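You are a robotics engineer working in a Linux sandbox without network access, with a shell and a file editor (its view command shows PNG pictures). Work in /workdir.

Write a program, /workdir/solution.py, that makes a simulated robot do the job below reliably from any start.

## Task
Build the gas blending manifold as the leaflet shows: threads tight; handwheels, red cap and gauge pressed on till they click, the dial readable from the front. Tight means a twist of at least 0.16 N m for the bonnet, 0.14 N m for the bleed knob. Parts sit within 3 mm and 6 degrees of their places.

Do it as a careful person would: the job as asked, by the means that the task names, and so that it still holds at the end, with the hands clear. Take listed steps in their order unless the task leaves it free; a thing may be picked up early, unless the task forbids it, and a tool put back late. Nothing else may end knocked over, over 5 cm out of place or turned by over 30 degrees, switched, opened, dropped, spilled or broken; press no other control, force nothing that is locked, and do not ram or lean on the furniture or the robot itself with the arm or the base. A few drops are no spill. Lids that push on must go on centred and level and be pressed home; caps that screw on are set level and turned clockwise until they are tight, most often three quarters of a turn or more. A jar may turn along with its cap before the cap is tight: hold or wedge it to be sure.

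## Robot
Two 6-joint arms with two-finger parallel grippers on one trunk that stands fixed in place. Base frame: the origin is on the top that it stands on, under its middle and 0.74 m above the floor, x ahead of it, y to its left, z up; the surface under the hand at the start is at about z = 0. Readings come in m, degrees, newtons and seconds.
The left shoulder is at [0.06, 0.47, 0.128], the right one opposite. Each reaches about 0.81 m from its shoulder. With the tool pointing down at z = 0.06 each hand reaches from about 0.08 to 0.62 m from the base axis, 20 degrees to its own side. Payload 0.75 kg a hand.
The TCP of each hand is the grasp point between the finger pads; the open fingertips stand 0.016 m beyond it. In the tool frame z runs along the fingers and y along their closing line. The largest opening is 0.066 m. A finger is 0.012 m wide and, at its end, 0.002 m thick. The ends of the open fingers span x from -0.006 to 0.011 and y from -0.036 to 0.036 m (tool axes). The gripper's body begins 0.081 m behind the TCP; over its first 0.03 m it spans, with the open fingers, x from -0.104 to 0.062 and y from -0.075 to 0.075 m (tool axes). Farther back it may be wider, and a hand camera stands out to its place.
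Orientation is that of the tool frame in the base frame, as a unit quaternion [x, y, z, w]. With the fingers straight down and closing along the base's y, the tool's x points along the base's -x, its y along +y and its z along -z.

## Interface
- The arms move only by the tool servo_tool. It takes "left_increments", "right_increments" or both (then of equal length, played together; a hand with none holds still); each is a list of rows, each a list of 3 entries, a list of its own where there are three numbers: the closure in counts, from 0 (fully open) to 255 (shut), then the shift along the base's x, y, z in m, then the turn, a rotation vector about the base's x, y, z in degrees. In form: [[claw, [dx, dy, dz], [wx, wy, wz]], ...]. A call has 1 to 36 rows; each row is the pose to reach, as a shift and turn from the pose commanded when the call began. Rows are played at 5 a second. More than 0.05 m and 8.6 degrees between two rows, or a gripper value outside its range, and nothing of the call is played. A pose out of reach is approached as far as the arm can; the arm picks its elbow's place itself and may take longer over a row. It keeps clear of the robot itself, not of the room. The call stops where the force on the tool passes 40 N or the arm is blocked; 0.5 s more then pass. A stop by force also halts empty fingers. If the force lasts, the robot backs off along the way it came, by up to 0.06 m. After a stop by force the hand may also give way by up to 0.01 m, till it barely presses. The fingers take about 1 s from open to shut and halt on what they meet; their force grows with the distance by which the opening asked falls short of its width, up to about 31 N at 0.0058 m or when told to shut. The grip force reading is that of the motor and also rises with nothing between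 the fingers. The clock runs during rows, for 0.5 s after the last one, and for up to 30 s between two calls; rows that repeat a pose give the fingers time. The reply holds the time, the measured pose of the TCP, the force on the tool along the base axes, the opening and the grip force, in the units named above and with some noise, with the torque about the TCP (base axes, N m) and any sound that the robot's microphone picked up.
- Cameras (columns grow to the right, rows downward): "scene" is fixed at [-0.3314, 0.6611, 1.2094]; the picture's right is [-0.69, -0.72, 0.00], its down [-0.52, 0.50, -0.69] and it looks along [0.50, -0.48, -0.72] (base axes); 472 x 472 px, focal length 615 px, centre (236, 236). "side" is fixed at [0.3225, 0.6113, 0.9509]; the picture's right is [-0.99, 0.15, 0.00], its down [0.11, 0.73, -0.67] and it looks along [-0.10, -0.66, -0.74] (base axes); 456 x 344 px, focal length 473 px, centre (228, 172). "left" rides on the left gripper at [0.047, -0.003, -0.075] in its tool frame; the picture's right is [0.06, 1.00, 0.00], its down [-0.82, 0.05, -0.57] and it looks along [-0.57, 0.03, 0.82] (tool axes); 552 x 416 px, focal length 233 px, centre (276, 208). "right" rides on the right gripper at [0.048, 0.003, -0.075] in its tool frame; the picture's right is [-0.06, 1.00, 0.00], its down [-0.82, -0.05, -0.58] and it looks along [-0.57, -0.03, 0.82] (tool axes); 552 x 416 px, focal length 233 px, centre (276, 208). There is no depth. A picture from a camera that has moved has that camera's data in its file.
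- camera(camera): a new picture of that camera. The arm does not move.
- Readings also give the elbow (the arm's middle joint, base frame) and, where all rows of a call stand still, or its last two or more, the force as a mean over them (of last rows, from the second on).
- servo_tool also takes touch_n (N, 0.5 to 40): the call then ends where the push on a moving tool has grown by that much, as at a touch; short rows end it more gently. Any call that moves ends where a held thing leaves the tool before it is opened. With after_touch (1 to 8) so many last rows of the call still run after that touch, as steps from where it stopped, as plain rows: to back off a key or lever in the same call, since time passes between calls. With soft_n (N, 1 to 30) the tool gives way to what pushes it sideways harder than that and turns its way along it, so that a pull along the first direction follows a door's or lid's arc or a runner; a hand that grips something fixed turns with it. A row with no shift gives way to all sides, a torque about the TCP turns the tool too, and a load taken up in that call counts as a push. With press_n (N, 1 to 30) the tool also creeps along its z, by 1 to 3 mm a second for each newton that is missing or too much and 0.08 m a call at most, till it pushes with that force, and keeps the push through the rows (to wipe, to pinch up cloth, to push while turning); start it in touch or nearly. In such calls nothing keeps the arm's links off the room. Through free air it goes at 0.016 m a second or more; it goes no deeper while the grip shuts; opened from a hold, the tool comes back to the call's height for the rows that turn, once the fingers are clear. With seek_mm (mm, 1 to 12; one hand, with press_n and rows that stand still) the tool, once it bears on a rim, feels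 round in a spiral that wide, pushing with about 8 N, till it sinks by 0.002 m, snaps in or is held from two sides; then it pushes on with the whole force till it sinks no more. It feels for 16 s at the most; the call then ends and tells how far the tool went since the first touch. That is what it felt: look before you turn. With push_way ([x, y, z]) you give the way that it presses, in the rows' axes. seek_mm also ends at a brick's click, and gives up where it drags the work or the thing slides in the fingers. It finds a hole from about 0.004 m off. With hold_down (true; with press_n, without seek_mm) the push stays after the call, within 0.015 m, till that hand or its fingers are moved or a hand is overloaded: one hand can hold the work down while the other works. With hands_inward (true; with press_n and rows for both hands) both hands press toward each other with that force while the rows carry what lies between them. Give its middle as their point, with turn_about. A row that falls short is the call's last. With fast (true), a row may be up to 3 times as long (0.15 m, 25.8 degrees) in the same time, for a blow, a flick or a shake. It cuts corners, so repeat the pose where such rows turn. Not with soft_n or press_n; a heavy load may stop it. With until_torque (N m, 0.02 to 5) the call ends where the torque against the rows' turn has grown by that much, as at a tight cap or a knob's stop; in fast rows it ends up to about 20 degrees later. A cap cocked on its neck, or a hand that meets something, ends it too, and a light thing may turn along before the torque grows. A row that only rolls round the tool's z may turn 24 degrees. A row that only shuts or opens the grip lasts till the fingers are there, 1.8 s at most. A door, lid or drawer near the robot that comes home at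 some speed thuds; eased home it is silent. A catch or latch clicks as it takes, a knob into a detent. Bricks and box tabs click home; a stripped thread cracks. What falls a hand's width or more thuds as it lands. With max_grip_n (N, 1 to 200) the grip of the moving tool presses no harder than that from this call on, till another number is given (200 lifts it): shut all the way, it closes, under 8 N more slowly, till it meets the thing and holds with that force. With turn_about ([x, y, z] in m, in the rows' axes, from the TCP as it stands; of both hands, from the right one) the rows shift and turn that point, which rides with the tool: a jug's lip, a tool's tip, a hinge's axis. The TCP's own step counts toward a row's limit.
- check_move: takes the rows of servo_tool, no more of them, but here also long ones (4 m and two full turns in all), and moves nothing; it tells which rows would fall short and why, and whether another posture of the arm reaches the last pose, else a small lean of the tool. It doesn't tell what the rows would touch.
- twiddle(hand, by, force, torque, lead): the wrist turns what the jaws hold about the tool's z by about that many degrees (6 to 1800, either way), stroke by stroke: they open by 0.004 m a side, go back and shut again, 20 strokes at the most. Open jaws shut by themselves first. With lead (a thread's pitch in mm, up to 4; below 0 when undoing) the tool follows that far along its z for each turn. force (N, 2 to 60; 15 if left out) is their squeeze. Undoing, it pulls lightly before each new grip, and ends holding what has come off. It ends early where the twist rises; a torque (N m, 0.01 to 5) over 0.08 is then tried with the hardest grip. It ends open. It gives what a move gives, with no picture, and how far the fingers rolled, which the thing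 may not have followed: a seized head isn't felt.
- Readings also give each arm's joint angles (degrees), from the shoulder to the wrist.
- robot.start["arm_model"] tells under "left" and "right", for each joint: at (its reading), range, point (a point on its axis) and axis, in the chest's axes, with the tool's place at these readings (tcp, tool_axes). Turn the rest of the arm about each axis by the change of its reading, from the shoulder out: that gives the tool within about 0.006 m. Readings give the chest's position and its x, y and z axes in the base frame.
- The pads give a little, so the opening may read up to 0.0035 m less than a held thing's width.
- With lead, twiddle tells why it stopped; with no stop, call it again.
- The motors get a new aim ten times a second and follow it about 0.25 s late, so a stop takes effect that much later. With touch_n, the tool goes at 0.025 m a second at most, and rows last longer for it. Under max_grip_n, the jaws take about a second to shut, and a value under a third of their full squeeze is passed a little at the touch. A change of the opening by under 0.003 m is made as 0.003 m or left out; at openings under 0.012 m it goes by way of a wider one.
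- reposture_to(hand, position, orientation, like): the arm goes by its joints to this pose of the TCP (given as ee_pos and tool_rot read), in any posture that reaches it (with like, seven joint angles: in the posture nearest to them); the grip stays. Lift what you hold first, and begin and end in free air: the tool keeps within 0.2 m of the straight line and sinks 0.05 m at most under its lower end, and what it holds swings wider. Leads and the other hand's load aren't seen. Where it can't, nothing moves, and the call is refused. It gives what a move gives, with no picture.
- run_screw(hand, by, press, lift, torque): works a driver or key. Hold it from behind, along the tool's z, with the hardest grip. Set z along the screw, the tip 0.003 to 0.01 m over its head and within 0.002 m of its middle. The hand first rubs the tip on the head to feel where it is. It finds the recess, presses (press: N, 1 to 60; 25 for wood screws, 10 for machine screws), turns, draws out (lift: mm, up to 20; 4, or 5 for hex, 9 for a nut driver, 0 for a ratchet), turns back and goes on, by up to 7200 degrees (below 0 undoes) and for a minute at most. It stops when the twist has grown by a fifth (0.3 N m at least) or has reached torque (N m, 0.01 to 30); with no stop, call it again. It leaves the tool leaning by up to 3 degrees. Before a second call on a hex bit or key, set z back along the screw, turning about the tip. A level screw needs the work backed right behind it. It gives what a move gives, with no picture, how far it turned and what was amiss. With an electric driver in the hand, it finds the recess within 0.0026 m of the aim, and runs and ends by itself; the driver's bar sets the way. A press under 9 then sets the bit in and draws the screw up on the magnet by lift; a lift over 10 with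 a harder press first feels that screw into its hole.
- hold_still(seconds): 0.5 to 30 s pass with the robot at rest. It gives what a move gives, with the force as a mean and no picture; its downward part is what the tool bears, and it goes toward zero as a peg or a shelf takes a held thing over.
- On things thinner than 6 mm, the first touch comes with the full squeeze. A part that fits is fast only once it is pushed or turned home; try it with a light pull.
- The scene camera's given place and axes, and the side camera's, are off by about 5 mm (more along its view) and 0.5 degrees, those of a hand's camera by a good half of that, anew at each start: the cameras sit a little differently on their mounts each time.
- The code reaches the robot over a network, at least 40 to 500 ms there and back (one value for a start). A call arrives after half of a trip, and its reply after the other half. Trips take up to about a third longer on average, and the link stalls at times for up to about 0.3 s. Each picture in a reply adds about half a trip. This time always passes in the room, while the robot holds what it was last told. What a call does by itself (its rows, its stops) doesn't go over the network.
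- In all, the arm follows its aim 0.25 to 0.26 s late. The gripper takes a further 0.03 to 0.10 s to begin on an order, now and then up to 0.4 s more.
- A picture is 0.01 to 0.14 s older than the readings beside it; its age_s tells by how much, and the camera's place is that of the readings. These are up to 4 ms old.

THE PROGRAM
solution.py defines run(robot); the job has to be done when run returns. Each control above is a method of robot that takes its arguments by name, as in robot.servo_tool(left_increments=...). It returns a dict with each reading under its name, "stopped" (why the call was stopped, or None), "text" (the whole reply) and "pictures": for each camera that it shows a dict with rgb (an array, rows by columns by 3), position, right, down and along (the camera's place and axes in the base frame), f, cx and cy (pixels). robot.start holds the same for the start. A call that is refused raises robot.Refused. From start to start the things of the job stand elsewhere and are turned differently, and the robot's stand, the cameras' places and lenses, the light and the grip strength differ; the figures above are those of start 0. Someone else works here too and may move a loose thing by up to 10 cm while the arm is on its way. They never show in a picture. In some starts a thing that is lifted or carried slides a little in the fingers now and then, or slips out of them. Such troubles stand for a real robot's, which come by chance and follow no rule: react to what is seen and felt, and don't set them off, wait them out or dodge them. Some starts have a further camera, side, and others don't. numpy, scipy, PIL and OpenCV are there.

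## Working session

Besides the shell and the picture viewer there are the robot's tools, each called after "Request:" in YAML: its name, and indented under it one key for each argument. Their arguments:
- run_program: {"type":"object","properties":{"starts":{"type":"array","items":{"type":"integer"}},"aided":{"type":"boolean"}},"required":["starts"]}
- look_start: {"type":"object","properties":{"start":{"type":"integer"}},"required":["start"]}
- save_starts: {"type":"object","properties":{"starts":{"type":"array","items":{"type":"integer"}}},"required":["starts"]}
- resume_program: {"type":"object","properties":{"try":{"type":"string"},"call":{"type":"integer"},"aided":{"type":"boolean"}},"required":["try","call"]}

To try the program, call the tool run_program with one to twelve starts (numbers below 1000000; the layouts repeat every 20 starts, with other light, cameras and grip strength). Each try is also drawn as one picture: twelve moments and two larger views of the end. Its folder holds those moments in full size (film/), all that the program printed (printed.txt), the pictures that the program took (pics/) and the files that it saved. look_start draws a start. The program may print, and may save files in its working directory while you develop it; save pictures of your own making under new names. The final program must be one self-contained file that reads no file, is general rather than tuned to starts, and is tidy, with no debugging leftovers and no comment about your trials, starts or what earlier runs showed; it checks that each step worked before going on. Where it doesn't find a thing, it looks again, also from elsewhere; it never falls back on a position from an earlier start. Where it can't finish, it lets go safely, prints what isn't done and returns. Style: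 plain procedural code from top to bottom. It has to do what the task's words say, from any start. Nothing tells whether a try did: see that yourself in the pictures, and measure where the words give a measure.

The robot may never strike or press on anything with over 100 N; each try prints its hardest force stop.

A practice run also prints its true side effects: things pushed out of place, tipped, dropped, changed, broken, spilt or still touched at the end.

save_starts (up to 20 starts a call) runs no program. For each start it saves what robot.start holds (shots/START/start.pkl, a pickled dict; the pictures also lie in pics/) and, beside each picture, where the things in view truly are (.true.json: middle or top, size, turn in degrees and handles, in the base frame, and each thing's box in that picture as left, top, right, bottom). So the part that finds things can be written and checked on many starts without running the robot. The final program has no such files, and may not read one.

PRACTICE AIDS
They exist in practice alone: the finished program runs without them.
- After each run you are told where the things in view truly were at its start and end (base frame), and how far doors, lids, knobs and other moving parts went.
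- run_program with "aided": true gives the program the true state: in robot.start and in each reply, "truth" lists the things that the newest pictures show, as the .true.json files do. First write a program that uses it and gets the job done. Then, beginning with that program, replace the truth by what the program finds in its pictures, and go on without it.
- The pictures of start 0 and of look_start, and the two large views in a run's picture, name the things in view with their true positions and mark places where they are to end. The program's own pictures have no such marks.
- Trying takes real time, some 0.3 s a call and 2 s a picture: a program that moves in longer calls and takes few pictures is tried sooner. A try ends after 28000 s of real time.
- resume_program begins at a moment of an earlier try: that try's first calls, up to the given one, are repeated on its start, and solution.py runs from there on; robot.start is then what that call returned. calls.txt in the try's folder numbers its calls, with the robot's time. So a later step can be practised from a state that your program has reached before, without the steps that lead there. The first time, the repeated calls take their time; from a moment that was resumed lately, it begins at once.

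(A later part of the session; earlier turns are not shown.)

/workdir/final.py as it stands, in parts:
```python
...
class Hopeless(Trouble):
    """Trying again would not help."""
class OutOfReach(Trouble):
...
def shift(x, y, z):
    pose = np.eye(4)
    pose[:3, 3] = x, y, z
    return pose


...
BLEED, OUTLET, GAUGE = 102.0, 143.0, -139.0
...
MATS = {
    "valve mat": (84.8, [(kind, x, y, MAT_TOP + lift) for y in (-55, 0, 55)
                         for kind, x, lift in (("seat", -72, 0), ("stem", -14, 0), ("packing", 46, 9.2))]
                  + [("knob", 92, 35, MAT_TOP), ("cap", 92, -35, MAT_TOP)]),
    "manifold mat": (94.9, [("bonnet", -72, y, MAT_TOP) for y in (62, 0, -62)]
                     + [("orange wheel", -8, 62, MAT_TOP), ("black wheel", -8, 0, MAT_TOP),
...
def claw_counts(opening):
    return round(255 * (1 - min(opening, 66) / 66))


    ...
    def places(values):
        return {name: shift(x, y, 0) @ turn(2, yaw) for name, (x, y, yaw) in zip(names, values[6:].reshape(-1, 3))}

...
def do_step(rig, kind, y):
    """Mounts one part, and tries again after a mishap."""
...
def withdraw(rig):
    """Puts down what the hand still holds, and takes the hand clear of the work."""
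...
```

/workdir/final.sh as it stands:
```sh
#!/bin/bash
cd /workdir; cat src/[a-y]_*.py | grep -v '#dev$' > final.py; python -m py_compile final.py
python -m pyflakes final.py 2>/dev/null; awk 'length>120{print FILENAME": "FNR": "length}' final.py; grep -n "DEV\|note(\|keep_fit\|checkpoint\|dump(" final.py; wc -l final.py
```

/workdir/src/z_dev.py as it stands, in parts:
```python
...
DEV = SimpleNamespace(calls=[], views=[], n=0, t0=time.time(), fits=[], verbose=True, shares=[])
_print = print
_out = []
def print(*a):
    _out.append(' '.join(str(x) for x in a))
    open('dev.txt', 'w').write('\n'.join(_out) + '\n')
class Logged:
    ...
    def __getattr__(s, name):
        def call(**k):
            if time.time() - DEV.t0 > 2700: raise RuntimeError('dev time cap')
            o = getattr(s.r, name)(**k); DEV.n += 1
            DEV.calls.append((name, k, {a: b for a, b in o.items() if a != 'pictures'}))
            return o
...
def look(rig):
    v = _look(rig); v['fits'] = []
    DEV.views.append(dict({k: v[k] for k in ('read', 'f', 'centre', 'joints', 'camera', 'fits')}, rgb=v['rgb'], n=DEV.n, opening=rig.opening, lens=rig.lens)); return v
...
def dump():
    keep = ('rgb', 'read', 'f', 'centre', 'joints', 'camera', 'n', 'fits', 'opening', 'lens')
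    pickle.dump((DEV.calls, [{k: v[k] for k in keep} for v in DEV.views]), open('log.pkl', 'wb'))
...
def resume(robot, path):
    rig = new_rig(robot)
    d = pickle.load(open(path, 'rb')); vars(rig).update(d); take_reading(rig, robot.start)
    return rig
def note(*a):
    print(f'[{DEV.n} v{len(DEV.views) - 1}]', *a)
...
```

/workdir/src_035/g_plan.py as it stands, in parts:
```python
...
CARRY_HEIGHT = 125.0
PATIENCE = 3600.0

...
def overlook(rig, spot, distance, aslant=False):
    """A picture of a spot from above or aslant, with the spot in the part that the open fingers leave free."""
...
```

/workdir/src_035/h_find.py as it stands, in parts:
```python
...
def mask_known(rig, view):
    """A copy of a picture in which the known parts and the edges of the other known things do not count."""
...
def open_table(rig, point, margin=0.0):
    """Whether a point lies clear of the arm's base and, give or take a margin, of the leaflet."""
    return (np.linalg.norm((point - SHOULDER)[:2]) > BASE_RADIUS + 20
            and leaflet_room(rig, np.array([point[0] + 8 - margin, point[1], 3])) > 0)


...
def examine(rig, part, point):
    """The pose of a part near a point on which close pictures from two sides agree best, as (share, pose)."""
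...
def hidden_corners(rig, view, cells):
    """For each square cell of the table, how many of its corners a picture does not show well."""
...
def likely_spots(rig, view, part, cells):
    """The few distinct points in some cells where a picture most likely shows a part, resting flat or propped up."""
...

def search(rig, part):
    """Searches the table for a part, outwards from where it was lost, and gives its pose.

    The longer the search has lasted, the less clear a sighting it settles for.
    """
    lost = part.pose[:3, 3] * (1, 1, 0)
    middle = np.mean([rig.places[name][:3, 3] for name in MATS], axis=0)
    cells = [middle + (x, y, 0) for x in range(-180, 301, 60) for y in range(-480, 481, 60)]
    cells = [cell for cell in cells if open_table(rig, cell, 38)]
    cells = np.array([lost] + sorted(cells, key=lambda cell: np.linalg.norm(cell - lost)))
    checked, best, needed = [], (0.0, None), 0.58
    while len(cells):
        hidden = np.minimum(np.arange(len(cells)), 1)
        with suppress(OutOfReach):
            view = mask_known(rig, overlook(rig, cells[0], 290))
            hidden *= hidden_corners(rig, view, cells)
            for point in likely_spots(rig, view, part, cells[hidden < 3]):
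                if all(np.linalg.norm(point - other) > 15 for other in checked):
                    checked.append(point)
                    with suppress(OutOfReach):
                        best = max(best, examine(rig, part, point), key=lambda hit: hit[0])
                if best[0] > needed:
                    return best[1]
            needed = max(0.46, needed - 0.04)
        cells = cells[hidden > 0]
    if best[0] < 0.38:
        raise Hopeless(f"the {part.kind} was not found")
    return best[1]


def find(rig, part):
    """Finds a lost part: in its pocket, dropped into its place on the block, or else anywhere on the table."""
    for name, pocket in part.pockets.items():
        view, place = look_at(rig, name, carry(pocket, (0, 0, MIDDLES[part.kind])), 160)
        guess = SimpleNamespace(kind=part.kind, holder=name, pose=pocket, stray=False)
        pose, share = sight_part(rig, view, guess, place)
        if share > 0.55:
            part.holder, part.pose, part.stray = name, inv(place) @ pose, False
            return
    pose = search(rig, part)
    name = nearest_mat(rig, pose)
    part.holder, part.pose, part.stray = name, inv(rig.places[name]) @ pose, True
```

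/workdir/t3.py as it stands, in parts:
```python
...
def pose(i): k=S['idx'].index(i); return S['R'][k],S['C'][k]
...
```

View /workdir/v/a.png

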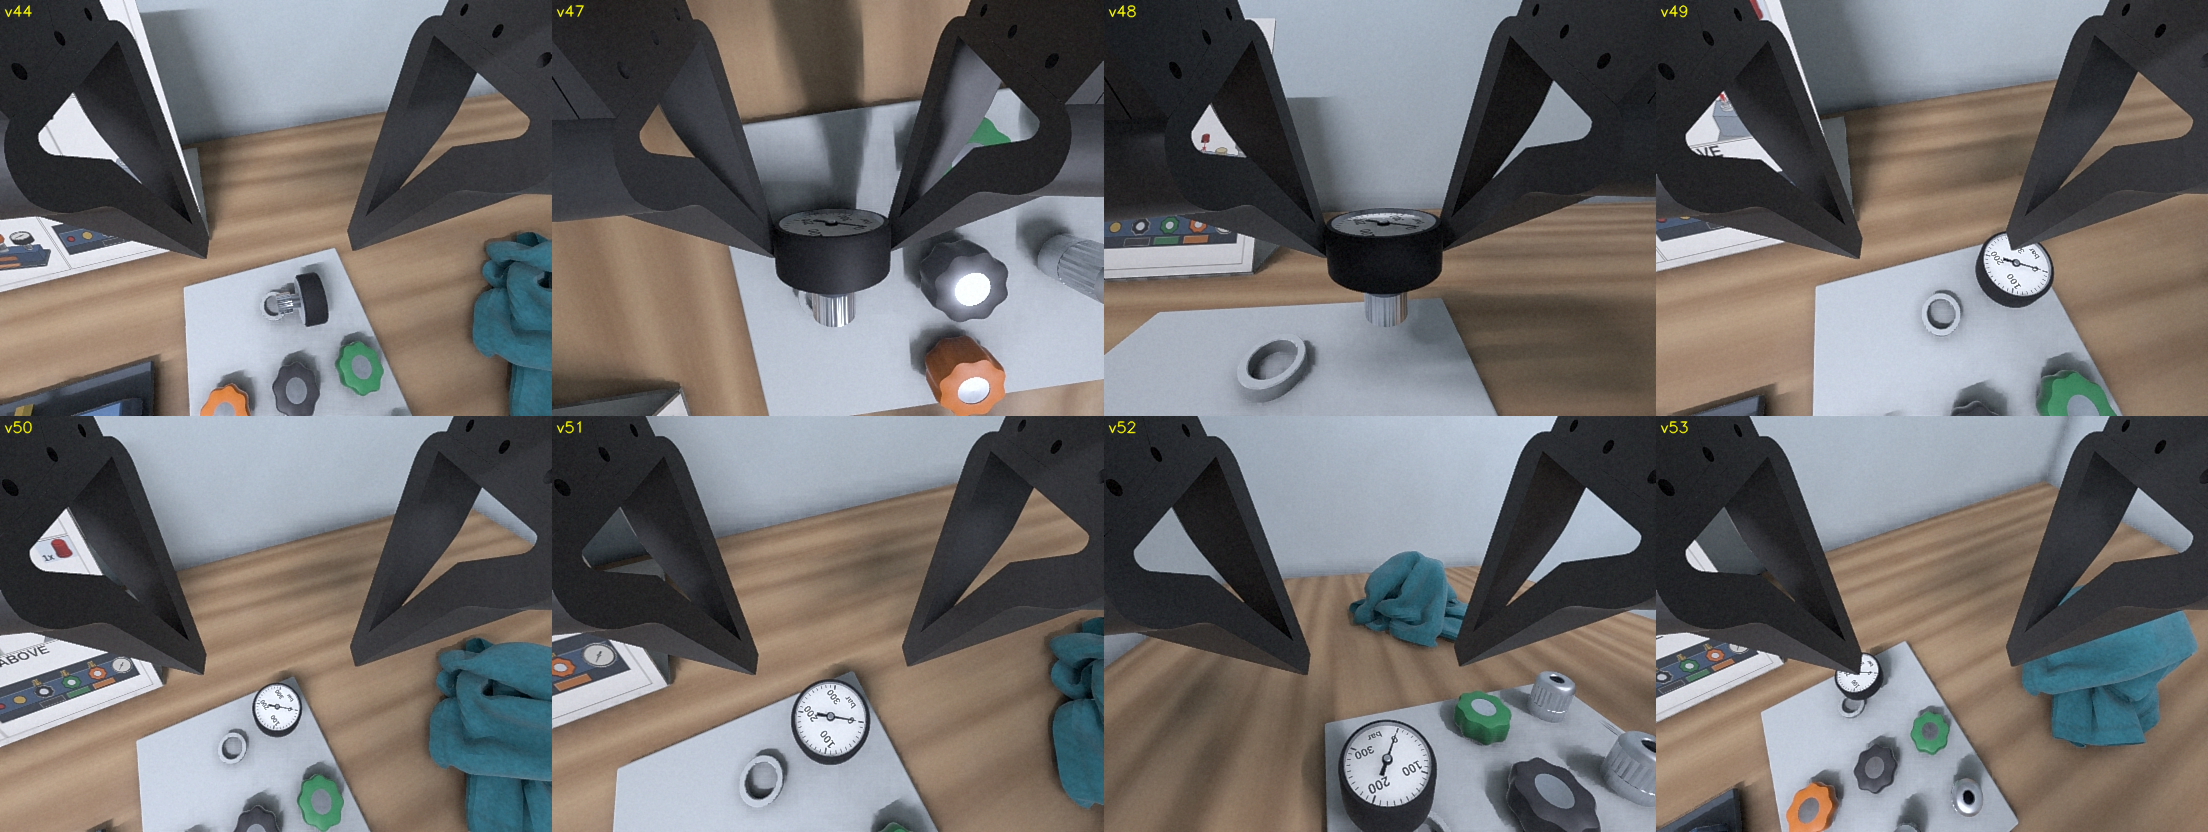

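```bash
cd /workdir; python - <<'E'
s=open('src/h_find.py').read()
a=s.index('def search(rig, part):'); b=s.index('def find(rig, part):')
s=s[:a]+'''def sweep(rig, part, cells):
    """Overlooks cells of the table in their order, and gives for each picture the points worth a closer look."""
    while len(cells):
        hidden = np.minimum(np.arange(len(cells)), 1)
        with suppress(OutOfReach):
            view = mask_known(rig, overlook(rig, cells[0], 290))
            hidden *= hidden_corners(rig, view, cells)
            yield likely_spots(rig, view, part, cells[hidden < 3])
        cells = cells[hidden > 0]


def search(rig, part):
    """Searches the table for a part in ever wider rounds about where it was lost, and gives its pose.

    The longer the search has lasted, the less clear a sighting it settles for.
    """
    lost = part.pose[:3, 3] * (1, 1, 0)
    middle = np.mean([rig.places[name][:3, 3] for name in MATS], axis=0)
    cells = [middle + (x, y, 0) for x in range(-180, 301, 60) for y in range(-480, 481, 60)]
    cells = [cell for cell in cells if open_table(rig, cell, 38)]
    cells = np.array([lost] + sorted(cells, key=lambda cell: np.linalg.norm(cell - lost)))
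    checked, best, needed = [], (0.0, None), 0.58
    for radius, enough in (150, 0.46), (300, 0.42), (np.inf, 0.38):
        note('ROUND', radius) #dev
        for points in sweep(rig, part, cells[np.linalg.norm(cells - lost, axis=1) < radius]):
            for point in points:
                if all(np.linalg.norm(point - other) > 15 for other in checked):
                    checked.append(point)
                    with suppress(OutOfReach):
                        best = max(best, examine(rig, part, point), key=lambda hit: hit[0])
                if best[0] > needed:
                    return best[1]
            needed = max(0.46, needed - 0.04)
        if best[0] > enough:
            return best[1]
    raise Hopeless(f"the {part.kind} was not found")


'''+s[b:]
open('src/h_find.py','w').write(s)
s=open('src/g_plan.py').read(); open('src/g_plan.py','w').write(s.replace('PATIENCE = 3600.0','PATIENCE = 5000.0'))
E
sed -n 194,200p runs/037_start5/calls.txt
cat > x19.py <<'E'
def main(robot):
    rig = resume(robot, '/workdir/runs/037_start5/cp_dropgauge0.pkl')
    part = next(p for p in rig.parts if p.kind == 'gauge')
    part.holder, part.pose, part.fallen, rig.claw, rig.slack = None, shift(397, -596, 8), True, claw_counts(63.4), np.zeros(6)
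    do_step(rig, 'gauge', GAUGE); withdraw(rig); look(rig); note('END ok', rig.reply['t'])
def run(robot):
    try:
        main(Logged(robot))
    except Exception:
        import traceback; print(traceback.format_exc())
    dump(); _print(_out[-1][-300:], 'real time', round(time.time() - DEV.t0))
    raise SystemError('practice build')
E
sed -i 's/DEV.t0 > 2700/DEV.t0 > 900/' src/z_dev.py; ./build.sh x19.py
```

```text
194 474.6 s servo_tool
195 475.5 s servo_tool
196 476.4 s servo_tool
197 478.1 s servo_tool
198 480.1 s servo_tool
199 482.2 s servo_tool
200 485.6 s servo_tool
```

Request:
resume_program:
  try: "037_start5"
  call: 198
  aided: true

```text
start 5: the program crashed; ended at 671 s after 24 calls; force stops 0; side effects: none; picture: runs/038_start5/film.png
truly, at the start (base frame, m): manifold block middle [0.323, -0.24, 0.033], turned -90.0 degrees; valve seat middle [0.248, 0.1, 0.017], turned -90.0 degrees; valve stem middle [0.306, 0.1, 0.024], turned -90.0 degrees; stem packing middle [0.366, 0.1, 0.02], turned -90.0 degrees; valve seat middle [0.248, 0.045, 0.017], turned -90.0 degrees; valve stem middle [0.306, 0.045, 0.024], turned -90.0 degrees; stem packing middle [0.366, 0.045, 0.02], turned -90.0 degrees; valve seat middle [0.248, -0.01, 0.017], turned -90.0 degrees; valve stem middle [0.306, -0.01, 0.024], turned -90.0 degrees; stem packing middle [0.366, -0.01, 0.02], turned -90.0 degrees; bonnet middle [0.248, -0.473, 0.025], turned -90.0 degrees; black handwheel middle [0.312, -0.535, 0.018], turned -90.0 degrees; bonnet middle [0.248, -0.535, 0.025], turned -90.0 degrees; green handwheel middle [0.312, -0.597, 0.018], turned -90.0 degrees; bonnet middle [0.248, -0.597, 0.025], turned -90.0 degrees; orange handwheel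 middle [0.312, -0.473, 0.018], turned -90.0 degrees
truly, at the end (base frame, m): manifold block middle [0.323, -0.24, 0.033], turned -90.0 degrees; valve seat middle [0.248, 0.1, 0.017], turned -90.0 degrees; valve stem middle [0.306, 0.1, 0.024], turned -90.0 degrees; stem packing middle [0.366, 0.1, 0.02], turned -90.0 degrees; valve seat middle [0.248, 0.045, 0.017], turned -90.0 degrees; valve stem middle [0.306, 0.045, 0.024], turned -90.0 degrees; stem packing middle [0.366, 0.045, 0.02], turned -90.0 degrees; valve seat middle [0.248, -0.01, 0.017], turned -90.0 degrees; valve stem middle [0.306, -0.01, 0.024], turned -90.0 degrees; bonnet middle [0.323, -0.192, 0.064], turned 52.0 degrees; black handwheel middle [0.312, -0.535, 0.018], turned -90.0 degrees; bonnet middle [0.248, -0.535, 0.025], turned -90.0 degrees; green handwheel middle [0.312, -0.597, 0.018], turned -90.0 degrees; bonnet middle [0.248, -0.597, 0.025], turned -90.0 degrees; orange handwheel middle [0.312, -0.473, 0.018], turned -90.0 degrees; bleed knob middle [0.412, 0.08, 0.019], turned -90.0 degrees
tions))
                             ~~~~~~~~~~~~~~~~~~~~^^^^^^^^^^^^^^^^^^^^^^^^^^^^^^^^^^
  File "solution.py", line 1659, in call
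    if time.time() - DEV.t0 > 900: raise RuntimeError('dev time cap')
                                   ^^^^^^^^^^^^^^^^^^^^^^^^^^^^^^^^^^
RuntimeError: dev time cap
 real time 906
Traceback (most recent call last):
  File "solution.py", line 1711, in run
    raise SystemError('practice build')
SystemError: practice build
```

```bash
cd /workdir; cp final_035.py solution.py; cut -c1-230 runs/038_start5/dev.txt | head -40; tail -26 runs/038_start5/calls.txt | tr '\n' ';'; ls -l --time-style=full-iso runs/038_start5/pics | awk '{print $7,$9}' | tail -24; top -bn1 | head -12
```

```text
[0 v-1]   chose 0 of which risk 0 at [ 400.6  -543.25  124.8 ] yaw -12 lean 0 [-12.   1. 109.   0.  70.   0.] 66
[3 v0] sight manifold mat 0.73/192 [-0.12  0.34 -0.24 -0.04 -0.   -0.02]
[3 v0]   fit gauge 0.02/292 [-0.01  0.04 -0.   -0.    0.    0.  ] 0
[3 v0] ROUND 150
[3 v0]   chose 0 of which risk 0 at [ 384.54 -591.34  209.2 ] yaw -21 lean 0 [-21.  -2.  96.   0.  86.  -0.] 66
[6 v1]   spotted [(0.79, [397.0, -596.0, 43.0], 0), (0.79, [397.0, -596.0, 43.0], 0), (0.43, [400.0, -597.0, 35.0], 60), (0.41, [399.0, -596.0, 35.0], 60), (0.4, [398.0, -597.0, 35.0], 60)]
[6 v1]   chose 0 of which risk 0 at [ 410.35 -601.1   124.93] yaw -21 lean 0 [-21.   6. 103.   0.  71.  -0.] 66
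[8 v2]   spotted [(0.75, [397.0, -595.0, 43.0], 0), (0.32, [397.0, -592.0, 35.0], 60), (0.31, [410.0, -610.0, 33.0], 90), (0.3, [398.0, -590.0, 35.0], 60), (0.29, [393.0, -600.0, 35.0], 60)]
[8 v2]   spotted [(0.75, [397.0, -595.0, 43.0], 1), (0.75, [397.0, -595.0, 43.0], 1), (0.75, [397.0, -595.0, 43.0], 1), (0.74, [397.0, -595.0, 43.0], 1), (0.64, [399.0, -596.0, 43.0], 22)]
[8 v2]   chose 0 of which risk 0 at [ 402.25 -567.08  120.79] yaw -100 lean 30 [  0.   6. 110. -31.  74. 112.] 66
[10 v3]   spotted [(0.31, [392.0, -593.0, 33.0], 90), (0.29, [412.0, -582.0, 33.0], 90), (0.28, [387.0, -589.0, 33.0], 90), (0.28, [392.0, -591.0, 33.0], 90), (0.27, [411.0, -590.0, 33.0], 90)]
[10 v3]   spotted [(0.33, [392.0, -593.0, 33.0], 89), (0.33, [413.0, -590.0, 34.0], 50), (0.3, [412.0, -593.0, 28.0], 88), (0.3, [412.0, -583.0, 31.0], 89), (0.29, [392.0, -591.0, 33.0], 91)]
[10 v3]   agreed [(0.41, '', 0, 155, 43), (0.35, 'P', 1, 157, 43), (0.35, 'P', 1, 152, 43), (0.35, 'P', 1, 164, 43), (0.35, 'P', 1, 165, 43), (0.3, 'P', 22, 154, 43), (0.28, 'P', 20, 119, 47)]
[10 v3]   spotted [(0.9, [397.0, -596.0, 46.0], 2), (0.9, [397.0, -596.0, 46.0], 2), (0.89, [397.0, -596.0, 46.0], 2), (0.89, [397.0, -596.0, 47.0], 2), (0.81, [397.0, -596.0, 42.0], 179)]
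[10 v3]   chose 0 of which risk 0 at [ 311.36 -602.85  209.2 ] yaw -28 lean 0 [-28. -14. 109.   0.  85.  -0.] 66
[13 v4]   spotted [(0.24, [249.0, -617.0, 33.0], 90), (0.22, [248.0, -563.0, 33.0], 90), (0.22, [250.0, -563.0, 35.0], 60), (0.22, [257.0, -567.0, 33.0], 90), (0.21, [249.0, -565.0, 35.0], 60)]
[13 v4]   spotted [(0.43, [250.0, -548.0, 33.0], 88), (0.37, [255.0, -544.0, 33.0], 95), (0.32, [257.0, -548.0, 33.0], 92), (0.32, [307.0, -495.0, 34.0], 111), (0.29, [309.0, -496.0, 35.0], 109)]
[13 v4]   chose 0 of which risk 0 at [ 490.03 -546.73  209.2 ] yaw -10 lean 0 [-10.  15.  73.  -0.  91.   0.] 66
[15 v5]   spotted [(0.16, [474.0, -522.0, 25.0], 90), (0.14, [474.0, -531.0, 25.0], 90), (0.12, [361.0, -739.0, 25.0], 90), (0.12, [510.0, -568.0, 25.0], 90), (0.1, [509.0, -580.0, 25.0], 90)]
[15 v5]   spotted [(0.18, [475.0, -522.0, 20.0], 90), (0.18, [515.0, -550.0, 27.0], 107), (0.16, [475.0, -529.0, 21.0], 90), (0.16, [516.0, -557.0, 26.0], 108), (0.16, [511.0, -550.0, 25.0], 98)]
[15 v5]   chose 0 of which risk 0 at [ 309.86 -488.11  209.2 ] yaw -4 lean 0 [ -4. -20. 114.  -0.  86.   0.] 66
[17 v6]   spotted [(0.2, [315.0, -478.0, 18.0], 180), (0.15, [301.0, -501.0, 35.0], 60), (0.14, [310.0, -503.0, 35.0], 60), (0.14, [309.0, -476.0, 43.0], 0), (0.14, [275.0, -596.0, 35.0], 60)]
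[17 v6]   spotted [(0.3, [308.0, -489.0, 32.0], 89), (0.29, [308.0, -489.0, 33.0], 91), (0.27, [322.0, -477.0, 36.0], 108), (0.27, [322.0, -477.0, 36.0], 108), (0.26, [308.0, -491.0, 34.0], 98)]
[17 v6]   chose 0 of which risk 0 at [ 372.74 -720.75  209.2 ] yaw -39 lean 0 [-39.   8.  84.  -0.  89.   0.] 66
[19 v7]   spotted [(0.12, [415.0, -755.0, 27.0], 60), (0.12, [360.0, -720.0, 25.0], 90), (0.12, [413.0, -753.0, 27.0], 60), (0.11, [360.0, -712.0, 25.0], 90), (0.11, [355.0, -761.0, 27.0], 60)]
[19 v7]   spotted [(0.19, [410.0, -756.0, 25.0], 111), (0.19, [410.0, -747.0, 25.0], 110), (0.16, [413.0, -755.0, 27.0], 69), (0.16, [361.0, -711.0, 25.0], 89), (0.15, [361.0, -720.0, 25.0], 88)]
[19 v7] ROUND 300
[19 v7]   chose 0 of which risk 0 at [ 384.54 -591.34  209.2 ] yaw -21 lean 0 [-21.  -2.  96.   0.  86.  -0.] 66
[21 v8]   spotted [(0.79, [400.0, -563.0, 43.0], 0), (0.79, [400.0, -563.0, 43.0], 0), (0.4, [400.0, -566.0, 35.0], 60), (0.39, [398.0, -553.0, 35.0], 60), (0.39, [413.0, -576.0, 33.0], 90)]
[21 v8]   chose 0 of which risk 0 at [ 413.51 -567.2   124.9 ] yaw -15 lean 0 [-15.   4. 105.   0.  71.   0.] 66
[23 v9]   spotted [(0.74, [400.0, -563.0, 43.0], 0), (0.31, [399.0, -559.0, 35.0], 60), (0.31, [399.0, -560.0, 35.0], 60), (0.29, [416.0, -574.0, 33.0], 90), (0.28, [407.0, -574.0, 35.0], 60)]
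[23 v9]   spotted [(0.74, [400.0, -563.0, 43.0], 1), (0.74, [400.0, -563.0, 43.0], 1), (0.74, [400.0, -563.0, 43.0], 1), (0.74, [400.0, -563.0, 43.0], 1), (0.6, [401.0, -563.0, 41.0], 41)]
[23 v9]   chose 0 of which risk 0 at [ 402.56 -533.96  120.78] yaw -95 lean 30 [  6.   4. 111. -31.  73. 112.] 66
Traceback (most recent call last):
  File "solution.py", line 1707, in run
    main(Logged(robot))
    ~~~~^^^^^^^^^^^^^^^
  File "solution.py", line 1704, in main
    do_step(rig, 'gauge', GAUGE); withdraw(rig); look(rig); note('END ok', rig.reply['t'])
    ~~~~~~~^^^^^^^^^^^^^^^^^^^^^
197 478.1 s servo_tool;198 480.1 s servo_tool;199 482.2 s servo_tool;200 485.6 s servo_tool;201 485.8 s camera;202 487.6 s servo_tool;203 489.7 s servo_tool;204 489.9 s camera;205 510.4 s servo_tool;206 510.6 s camera;207 520.0 s servo_tool;208 520.2 s camera;209 551.9 s servo_tool;210 556.3 s servo_tool;211 556.5 s camera;212 589.9 s servo_tool;213 590.0 s camera;214 604.5 s servo_tool;215 604.7 s camera;216 622.8 s servo_tool;217 623.0 s camera;218 633.3 s servo_tool;219 633.5 s camera;220 664.8 s servo_tool;221 664.9 s camera;222 671.2 s servo_tool; 
00:00:00.000000000 235_right.json
00:00:00.000000000 235_right.png
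00:00:00.000000000 238_right.json
00:00:00.000000000 238_right.png
00:00:00.000000000 241_right.json
00:00:00.000000000 241_right.png
00:00:00.000000000 243_right.json
00:00:00.000000000 243_right.png
00:00:00.000000000 247_right.json
00:00:00.000000000 247_right.png
00:00:00.000000000 250_right.json
00:00:00.000000000 250_right.png
00:00:00.000000000 252_right.json
00:00:00.000000000 252_right.png
00:00:00.000000000 255_right.json
00:00:00.000000000 255_right.png
00:00:00.000000000 257_right.json
00:00:00.000000000 257_right.png
00:00:00.000000000 260_right.json
00:00:00.000000000 260_right.png
top - 07:11:56 up 21:05,  0 users,  load average: 0.19, 0.32, 0.60
Tasks: 80 total, 1 running, 79 sleep, 0 d-sleep, 0 stopped, 0 zombie
%Cpu(s):  0.0 us,  7.0 sy,  0.0 ni, 88.4 id,  0.0 wa,  0.0 hi,  0.0 si,  4.7 st 
MiB Mem :   3984.7 total,   3613.6 free,    371.2 used,    247.2 buff/cache     
MiB Swap:      0.0 total,      0.0 free,      0.0 used.   3613.5 avail Mem 

  PID USER      PR  NI    VIRT    RES    SHR S  %CPU  %MEM     TIME+ COMMAND
  443 root      20   0   47920  35456   5452 S   4.9   0.9  11:17.91 python3.13
    1 root      10 -10   68612  15136  10132 S   0.0   0.4   6:31.89 process_a+
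    2 root      20   0       0      0      0 S   0.0   0.0   0:00.03 kthreadd
    3 root      20   0       0      0      0 S   0.0   0.0   0:00.00 pool_work+
    4 root       0 -20       0      0      0 I   0.0   0.0   0:00.00 kworker/R+
```

```bash
cd /workdir; sed -i 's/PATIENCE = 5000.0/PATIENCE = 4500.0  # seconds after which the job is given up/' src/g_plan.py; ./final.sh; diff final_035.py final.py; cp final.py solution.py; cp final.py final_039.py; rm -rf src_039; cp -r src src_039; python -c "
import runpy; m=runpy.run_path('solution.py'); print(m['run'])"; grep -n "open(\|import \|pickle" solution.py
```

```text
1615 final.py
847c847
< PATIENCE = 3600.0
---
> PATIENCE = 4500.0  # seconds after which the job is given up
1109a1110,1120
> def sweep(rig, part, cells):
>     """Overlooks cells of the table in their order, and gives for each picture the points worth a closer look."""
>     while len(cells):
>         hidden = np.minimum(np.arange(len(cells)), 1)
>         with suppress(OutOfReach):
>             view = mask_known(rig, overlook(rig, cells[0], 290))
>             hidden *= hidden_corners(rig, view, cells)
>             yield likely_spots(rig, view, part, cells[hidden < 3])
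>         cells = cells[hidden > 0]
> 
> 
1111c1122
<     """Searches the table for a part, outwards from where it was lost, and gives its pose.
---
>     """Searches the table for a part in ever wider rounds about where it was lost, and gives its pose.
1121,1126c1132,1134
<     while len(cells):
<         hidden = np.minimum(np.arange(len(cells)), 1)
<         with suppress(OutOfReach):
<             view = mask_known(rig, overlook(rig, cells[0], 290))
<             hidden *= hidden_corners(rig, view, cells)
<             for point in likely_spots(rig, view, part, cells[hidden < 3]):
---
>     for radius, enough in (150, 0.46), (300, 0.42), (np.inf, 0.38):
>         for points in sweep(rig, part, cells[np.linalg.norm(cells - lost, axis=1) < radius]):
>             for point in points:
1134,1137c1142,1144
<         cells = cells[hidden > 0]
<     if best[0] < 0.38:
<         raise Hopeless(f"the {part.kind} was not found")
<     return best[1]
---
>         if best[0] > enough:
>             return best[1]
>     raise Hopeless(f"the {part.kind} was not found")
<function run at 0x7f3888815080>
10:from contextlib import suppress
11:from types import SimpleNamespace
13:import cv2
14:import numpy as np
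15:from scipy.optimize import least_squares, lsq_linear
16:from scipy.spatial.transform import Rotation
```

```bash
cd /workdir && cmp solution.py final_039.py && echo same && wc -l solution.py && ls && ls tries* 2>/dev/null | tail -20
```

```text
same
1615 solution.py
__pycache__
a.txt
blockfit.pkl
blockfit2.pkl
blockfit3.pkl
build.sh
dev.py
devlib.py
final.py
final.sh
final_035.py
final_039.py
items.pkl
kin.py
lib.py
matfit.pkl
matfit2.pkl
models.py
montage.py
pics
plot.py
runs
sfm.pkl
sfm.py
shots
showlog.py
solution.py
src
src_021
src_025
src_028
src_030
src_032
src_035
src_039
start0
stats.py
t1.py
t10.py
t11.py
t12.py
t13.py
t14.py
t15.py
t16.py
t17.py
t18.py
t19.py
t2.py
t20.py
t21.py
t22.py
t23.py
t24.py
t25.py
t26.py
t27.py
t28.py
t29.py
t3.py
t30.py
t31.py
t32.py
t33.py
t34.py
t35.py
t36.py
t37.py
t38.py
t39.py
t4.py
t40.py
t41.py
t42.py
t43.py
t44.py
t45.py
t46.py
t47.py
t48.py
t49.py
t5.py
t50.py
t51.py
t52.py
t53.py
t54.py
t55.py
t56.py
t57.py
t6.py
t7.py
t8.py
t9.py
t_fp.py
t_k.py
t_l.py
t_red.py
t_s.py
t_v.py
v
x1.py
x10.py
x11.py
x12.py
x13.py
x14.py
x15.py
x16.py
x17.py
x18.py
x19.py
x2.py
x3.py
x4.py
x5.py
x6.py
x7.py
x8.py
x9.py
xlib.py
```

```bash
cd /workdir && diff final_035.py solution.py; cat t56.py
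```

```text
847c847
< PATIENCE = 3600.0
---
> PATIENCE = 4500.0  # seconds after which the job is given up
1109a1110,1120
> def sweep(rig, part, cells):
>     """Overlooks cells of the table in their order, and gives for each picture the points worth a closer look."""
>     while len(cells):
>         hidden = np.minimum(np.arange(len(cells)), 1)
>         with suppress(OutOfReach):
>             view = mask_known(rig, overlook(rig, cells[0], 290))
>             hidden *= hidden_corners(rig, view, cells)
>             yield likely_spots(rig, view, part, cells[hidden < 3])
>         cells = cells[hidden > 0]
> 
> 
1111c1122
<     """Searches the table for a part, outwards from where it was lost, and gives its pose.
---
>     """Searches the table for a part in ever wider rounds about where it was lost, and gives its pose.
1121,1126c1132,1134
<     while len(cells):
<         hidden = np.minimum(np.arange(len(cells)), 1)
<         with suppress(OutOfReach):
<             view = mask_known(rig, overlook(rig, cells[0], 290))
<             hidden *= hidden_corners(rig, view, cells)
<             for point in likely_spots(rig, view, part, cells[hidden < 3]):
---
>     for radius, enough in (150, 0.46), (300, 0.42), (np.inf, 0.38):
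>         for points in sweep(rig, part, cells[np.linalg.norm(cells - lost, axis=1) < radius]):
>             for point in points:
1134,1137c1142,1144
<         cells = cells[hidden > 0]
<     if best[0] < 0.38:
<         raise Hopeless(f"the {part.kind} was not found")
<     return best[1]
---
>         if best[0] > enough:
>             return best[1]
>     raise Hopeless(f"the {part.kind} was not found")
from lib import *
import json,sys
B={32:(342,-242,7),33:(329,-243,-6),34:(326,-242,5),35:(306,-238,-2),36:(306,-253,-2),37:(301,-250,0),38:(304,-241,-14),39:(317,-239,10),40:(323,-256,0),41:(301,-250,5),42:(294,-240,-4),43:(315,-244,13)}
def view_of(f):
    j=json.load(open(f)); j['rgb']=cv2.imread(f[:-4]+'png')[...,::-1].copy(); v=make_view(j); v['camera']=v['read']; v['screens']=moved(hand_screens(50),inv(LENS)); v['load']=[]; return v
ims=[]
for s,(x,y,a) in B.items():
    fs=sorted(glob.glob(f'runs/03[56]_start{s}/pics/*right.json'))
    ns=[int(f[-14:-11]) for f in fs]
    k=max(range(1,len(ns)),key=lambda i:(ns[i]-ns[i-1])*(i>len(ns)-30))
    out=[]
    for kind,yy,f,n in (('knob',BLEED,fs[k],16),('cap',OUTLET,fs[-8],17),('gauge',GAUGE,fs[-1],18)):
        steps=[(k_,y_) for k_,y_,_ in STEPS][:n]
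        rig=SimpleNamespace(places={'block':shift(x,y,0)@turn(2,a)},bare={'block':block_shape()},
            parts=[SimpleNamespace(kind=k_,holder='block',pose=shift(0,y_,HEIGHTS[k_][4]),stray=False,in_place=True) for k_,y_ in steps])
        part=rig.parts[-1]; v=view_of(f); rig.parts.pop()
        best=None
        near=rig.places['block']
        for dx in (-12,0,12):
          for dy in (-12,0,12):
            fit=fit_outline(v,thing_shape(rig,'block'),inv(v['camera'])@shift(dx,dy,0)@near,(12,12,10,3,3,3),(14,8,5,3,2),v['screens'],(0,yy,60))
            if best is None or fit['share']>best['share']: best=fit
        block=v['camera']@best['pose']
        pose,share=fit_part(v,kind,[block@part.pose@shift(0,0,z) for z in (0,3,6,-3)],(0.5,0.5,3,2,2,0.1))
        p=inv(block)@pose
        out.append(f"{kind} off {np.linalg.norm((p-part.pose)[:2,3]):.1f} dz {p[2,3]-part.pose[2,3]:+.1f} tilt {slant(p):.1f}"+(f" dial {heading(p):+.0f}" if kind=='gauge' else '')+f" ({best['share']:.2f}/{share:.2f})")
        if s in (36,38,39,41):
            ims.append(draw(v,[],3,0.8,crop=(*pixels(v,carry(inv(v['camera'])@pose,(0,0,MIDDLES[kind]))),60),text=f'{s} {kind}'))
    print(s,' | '.join(out))
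cv2.imwrite('v/a.png',mont(ims,6))
```

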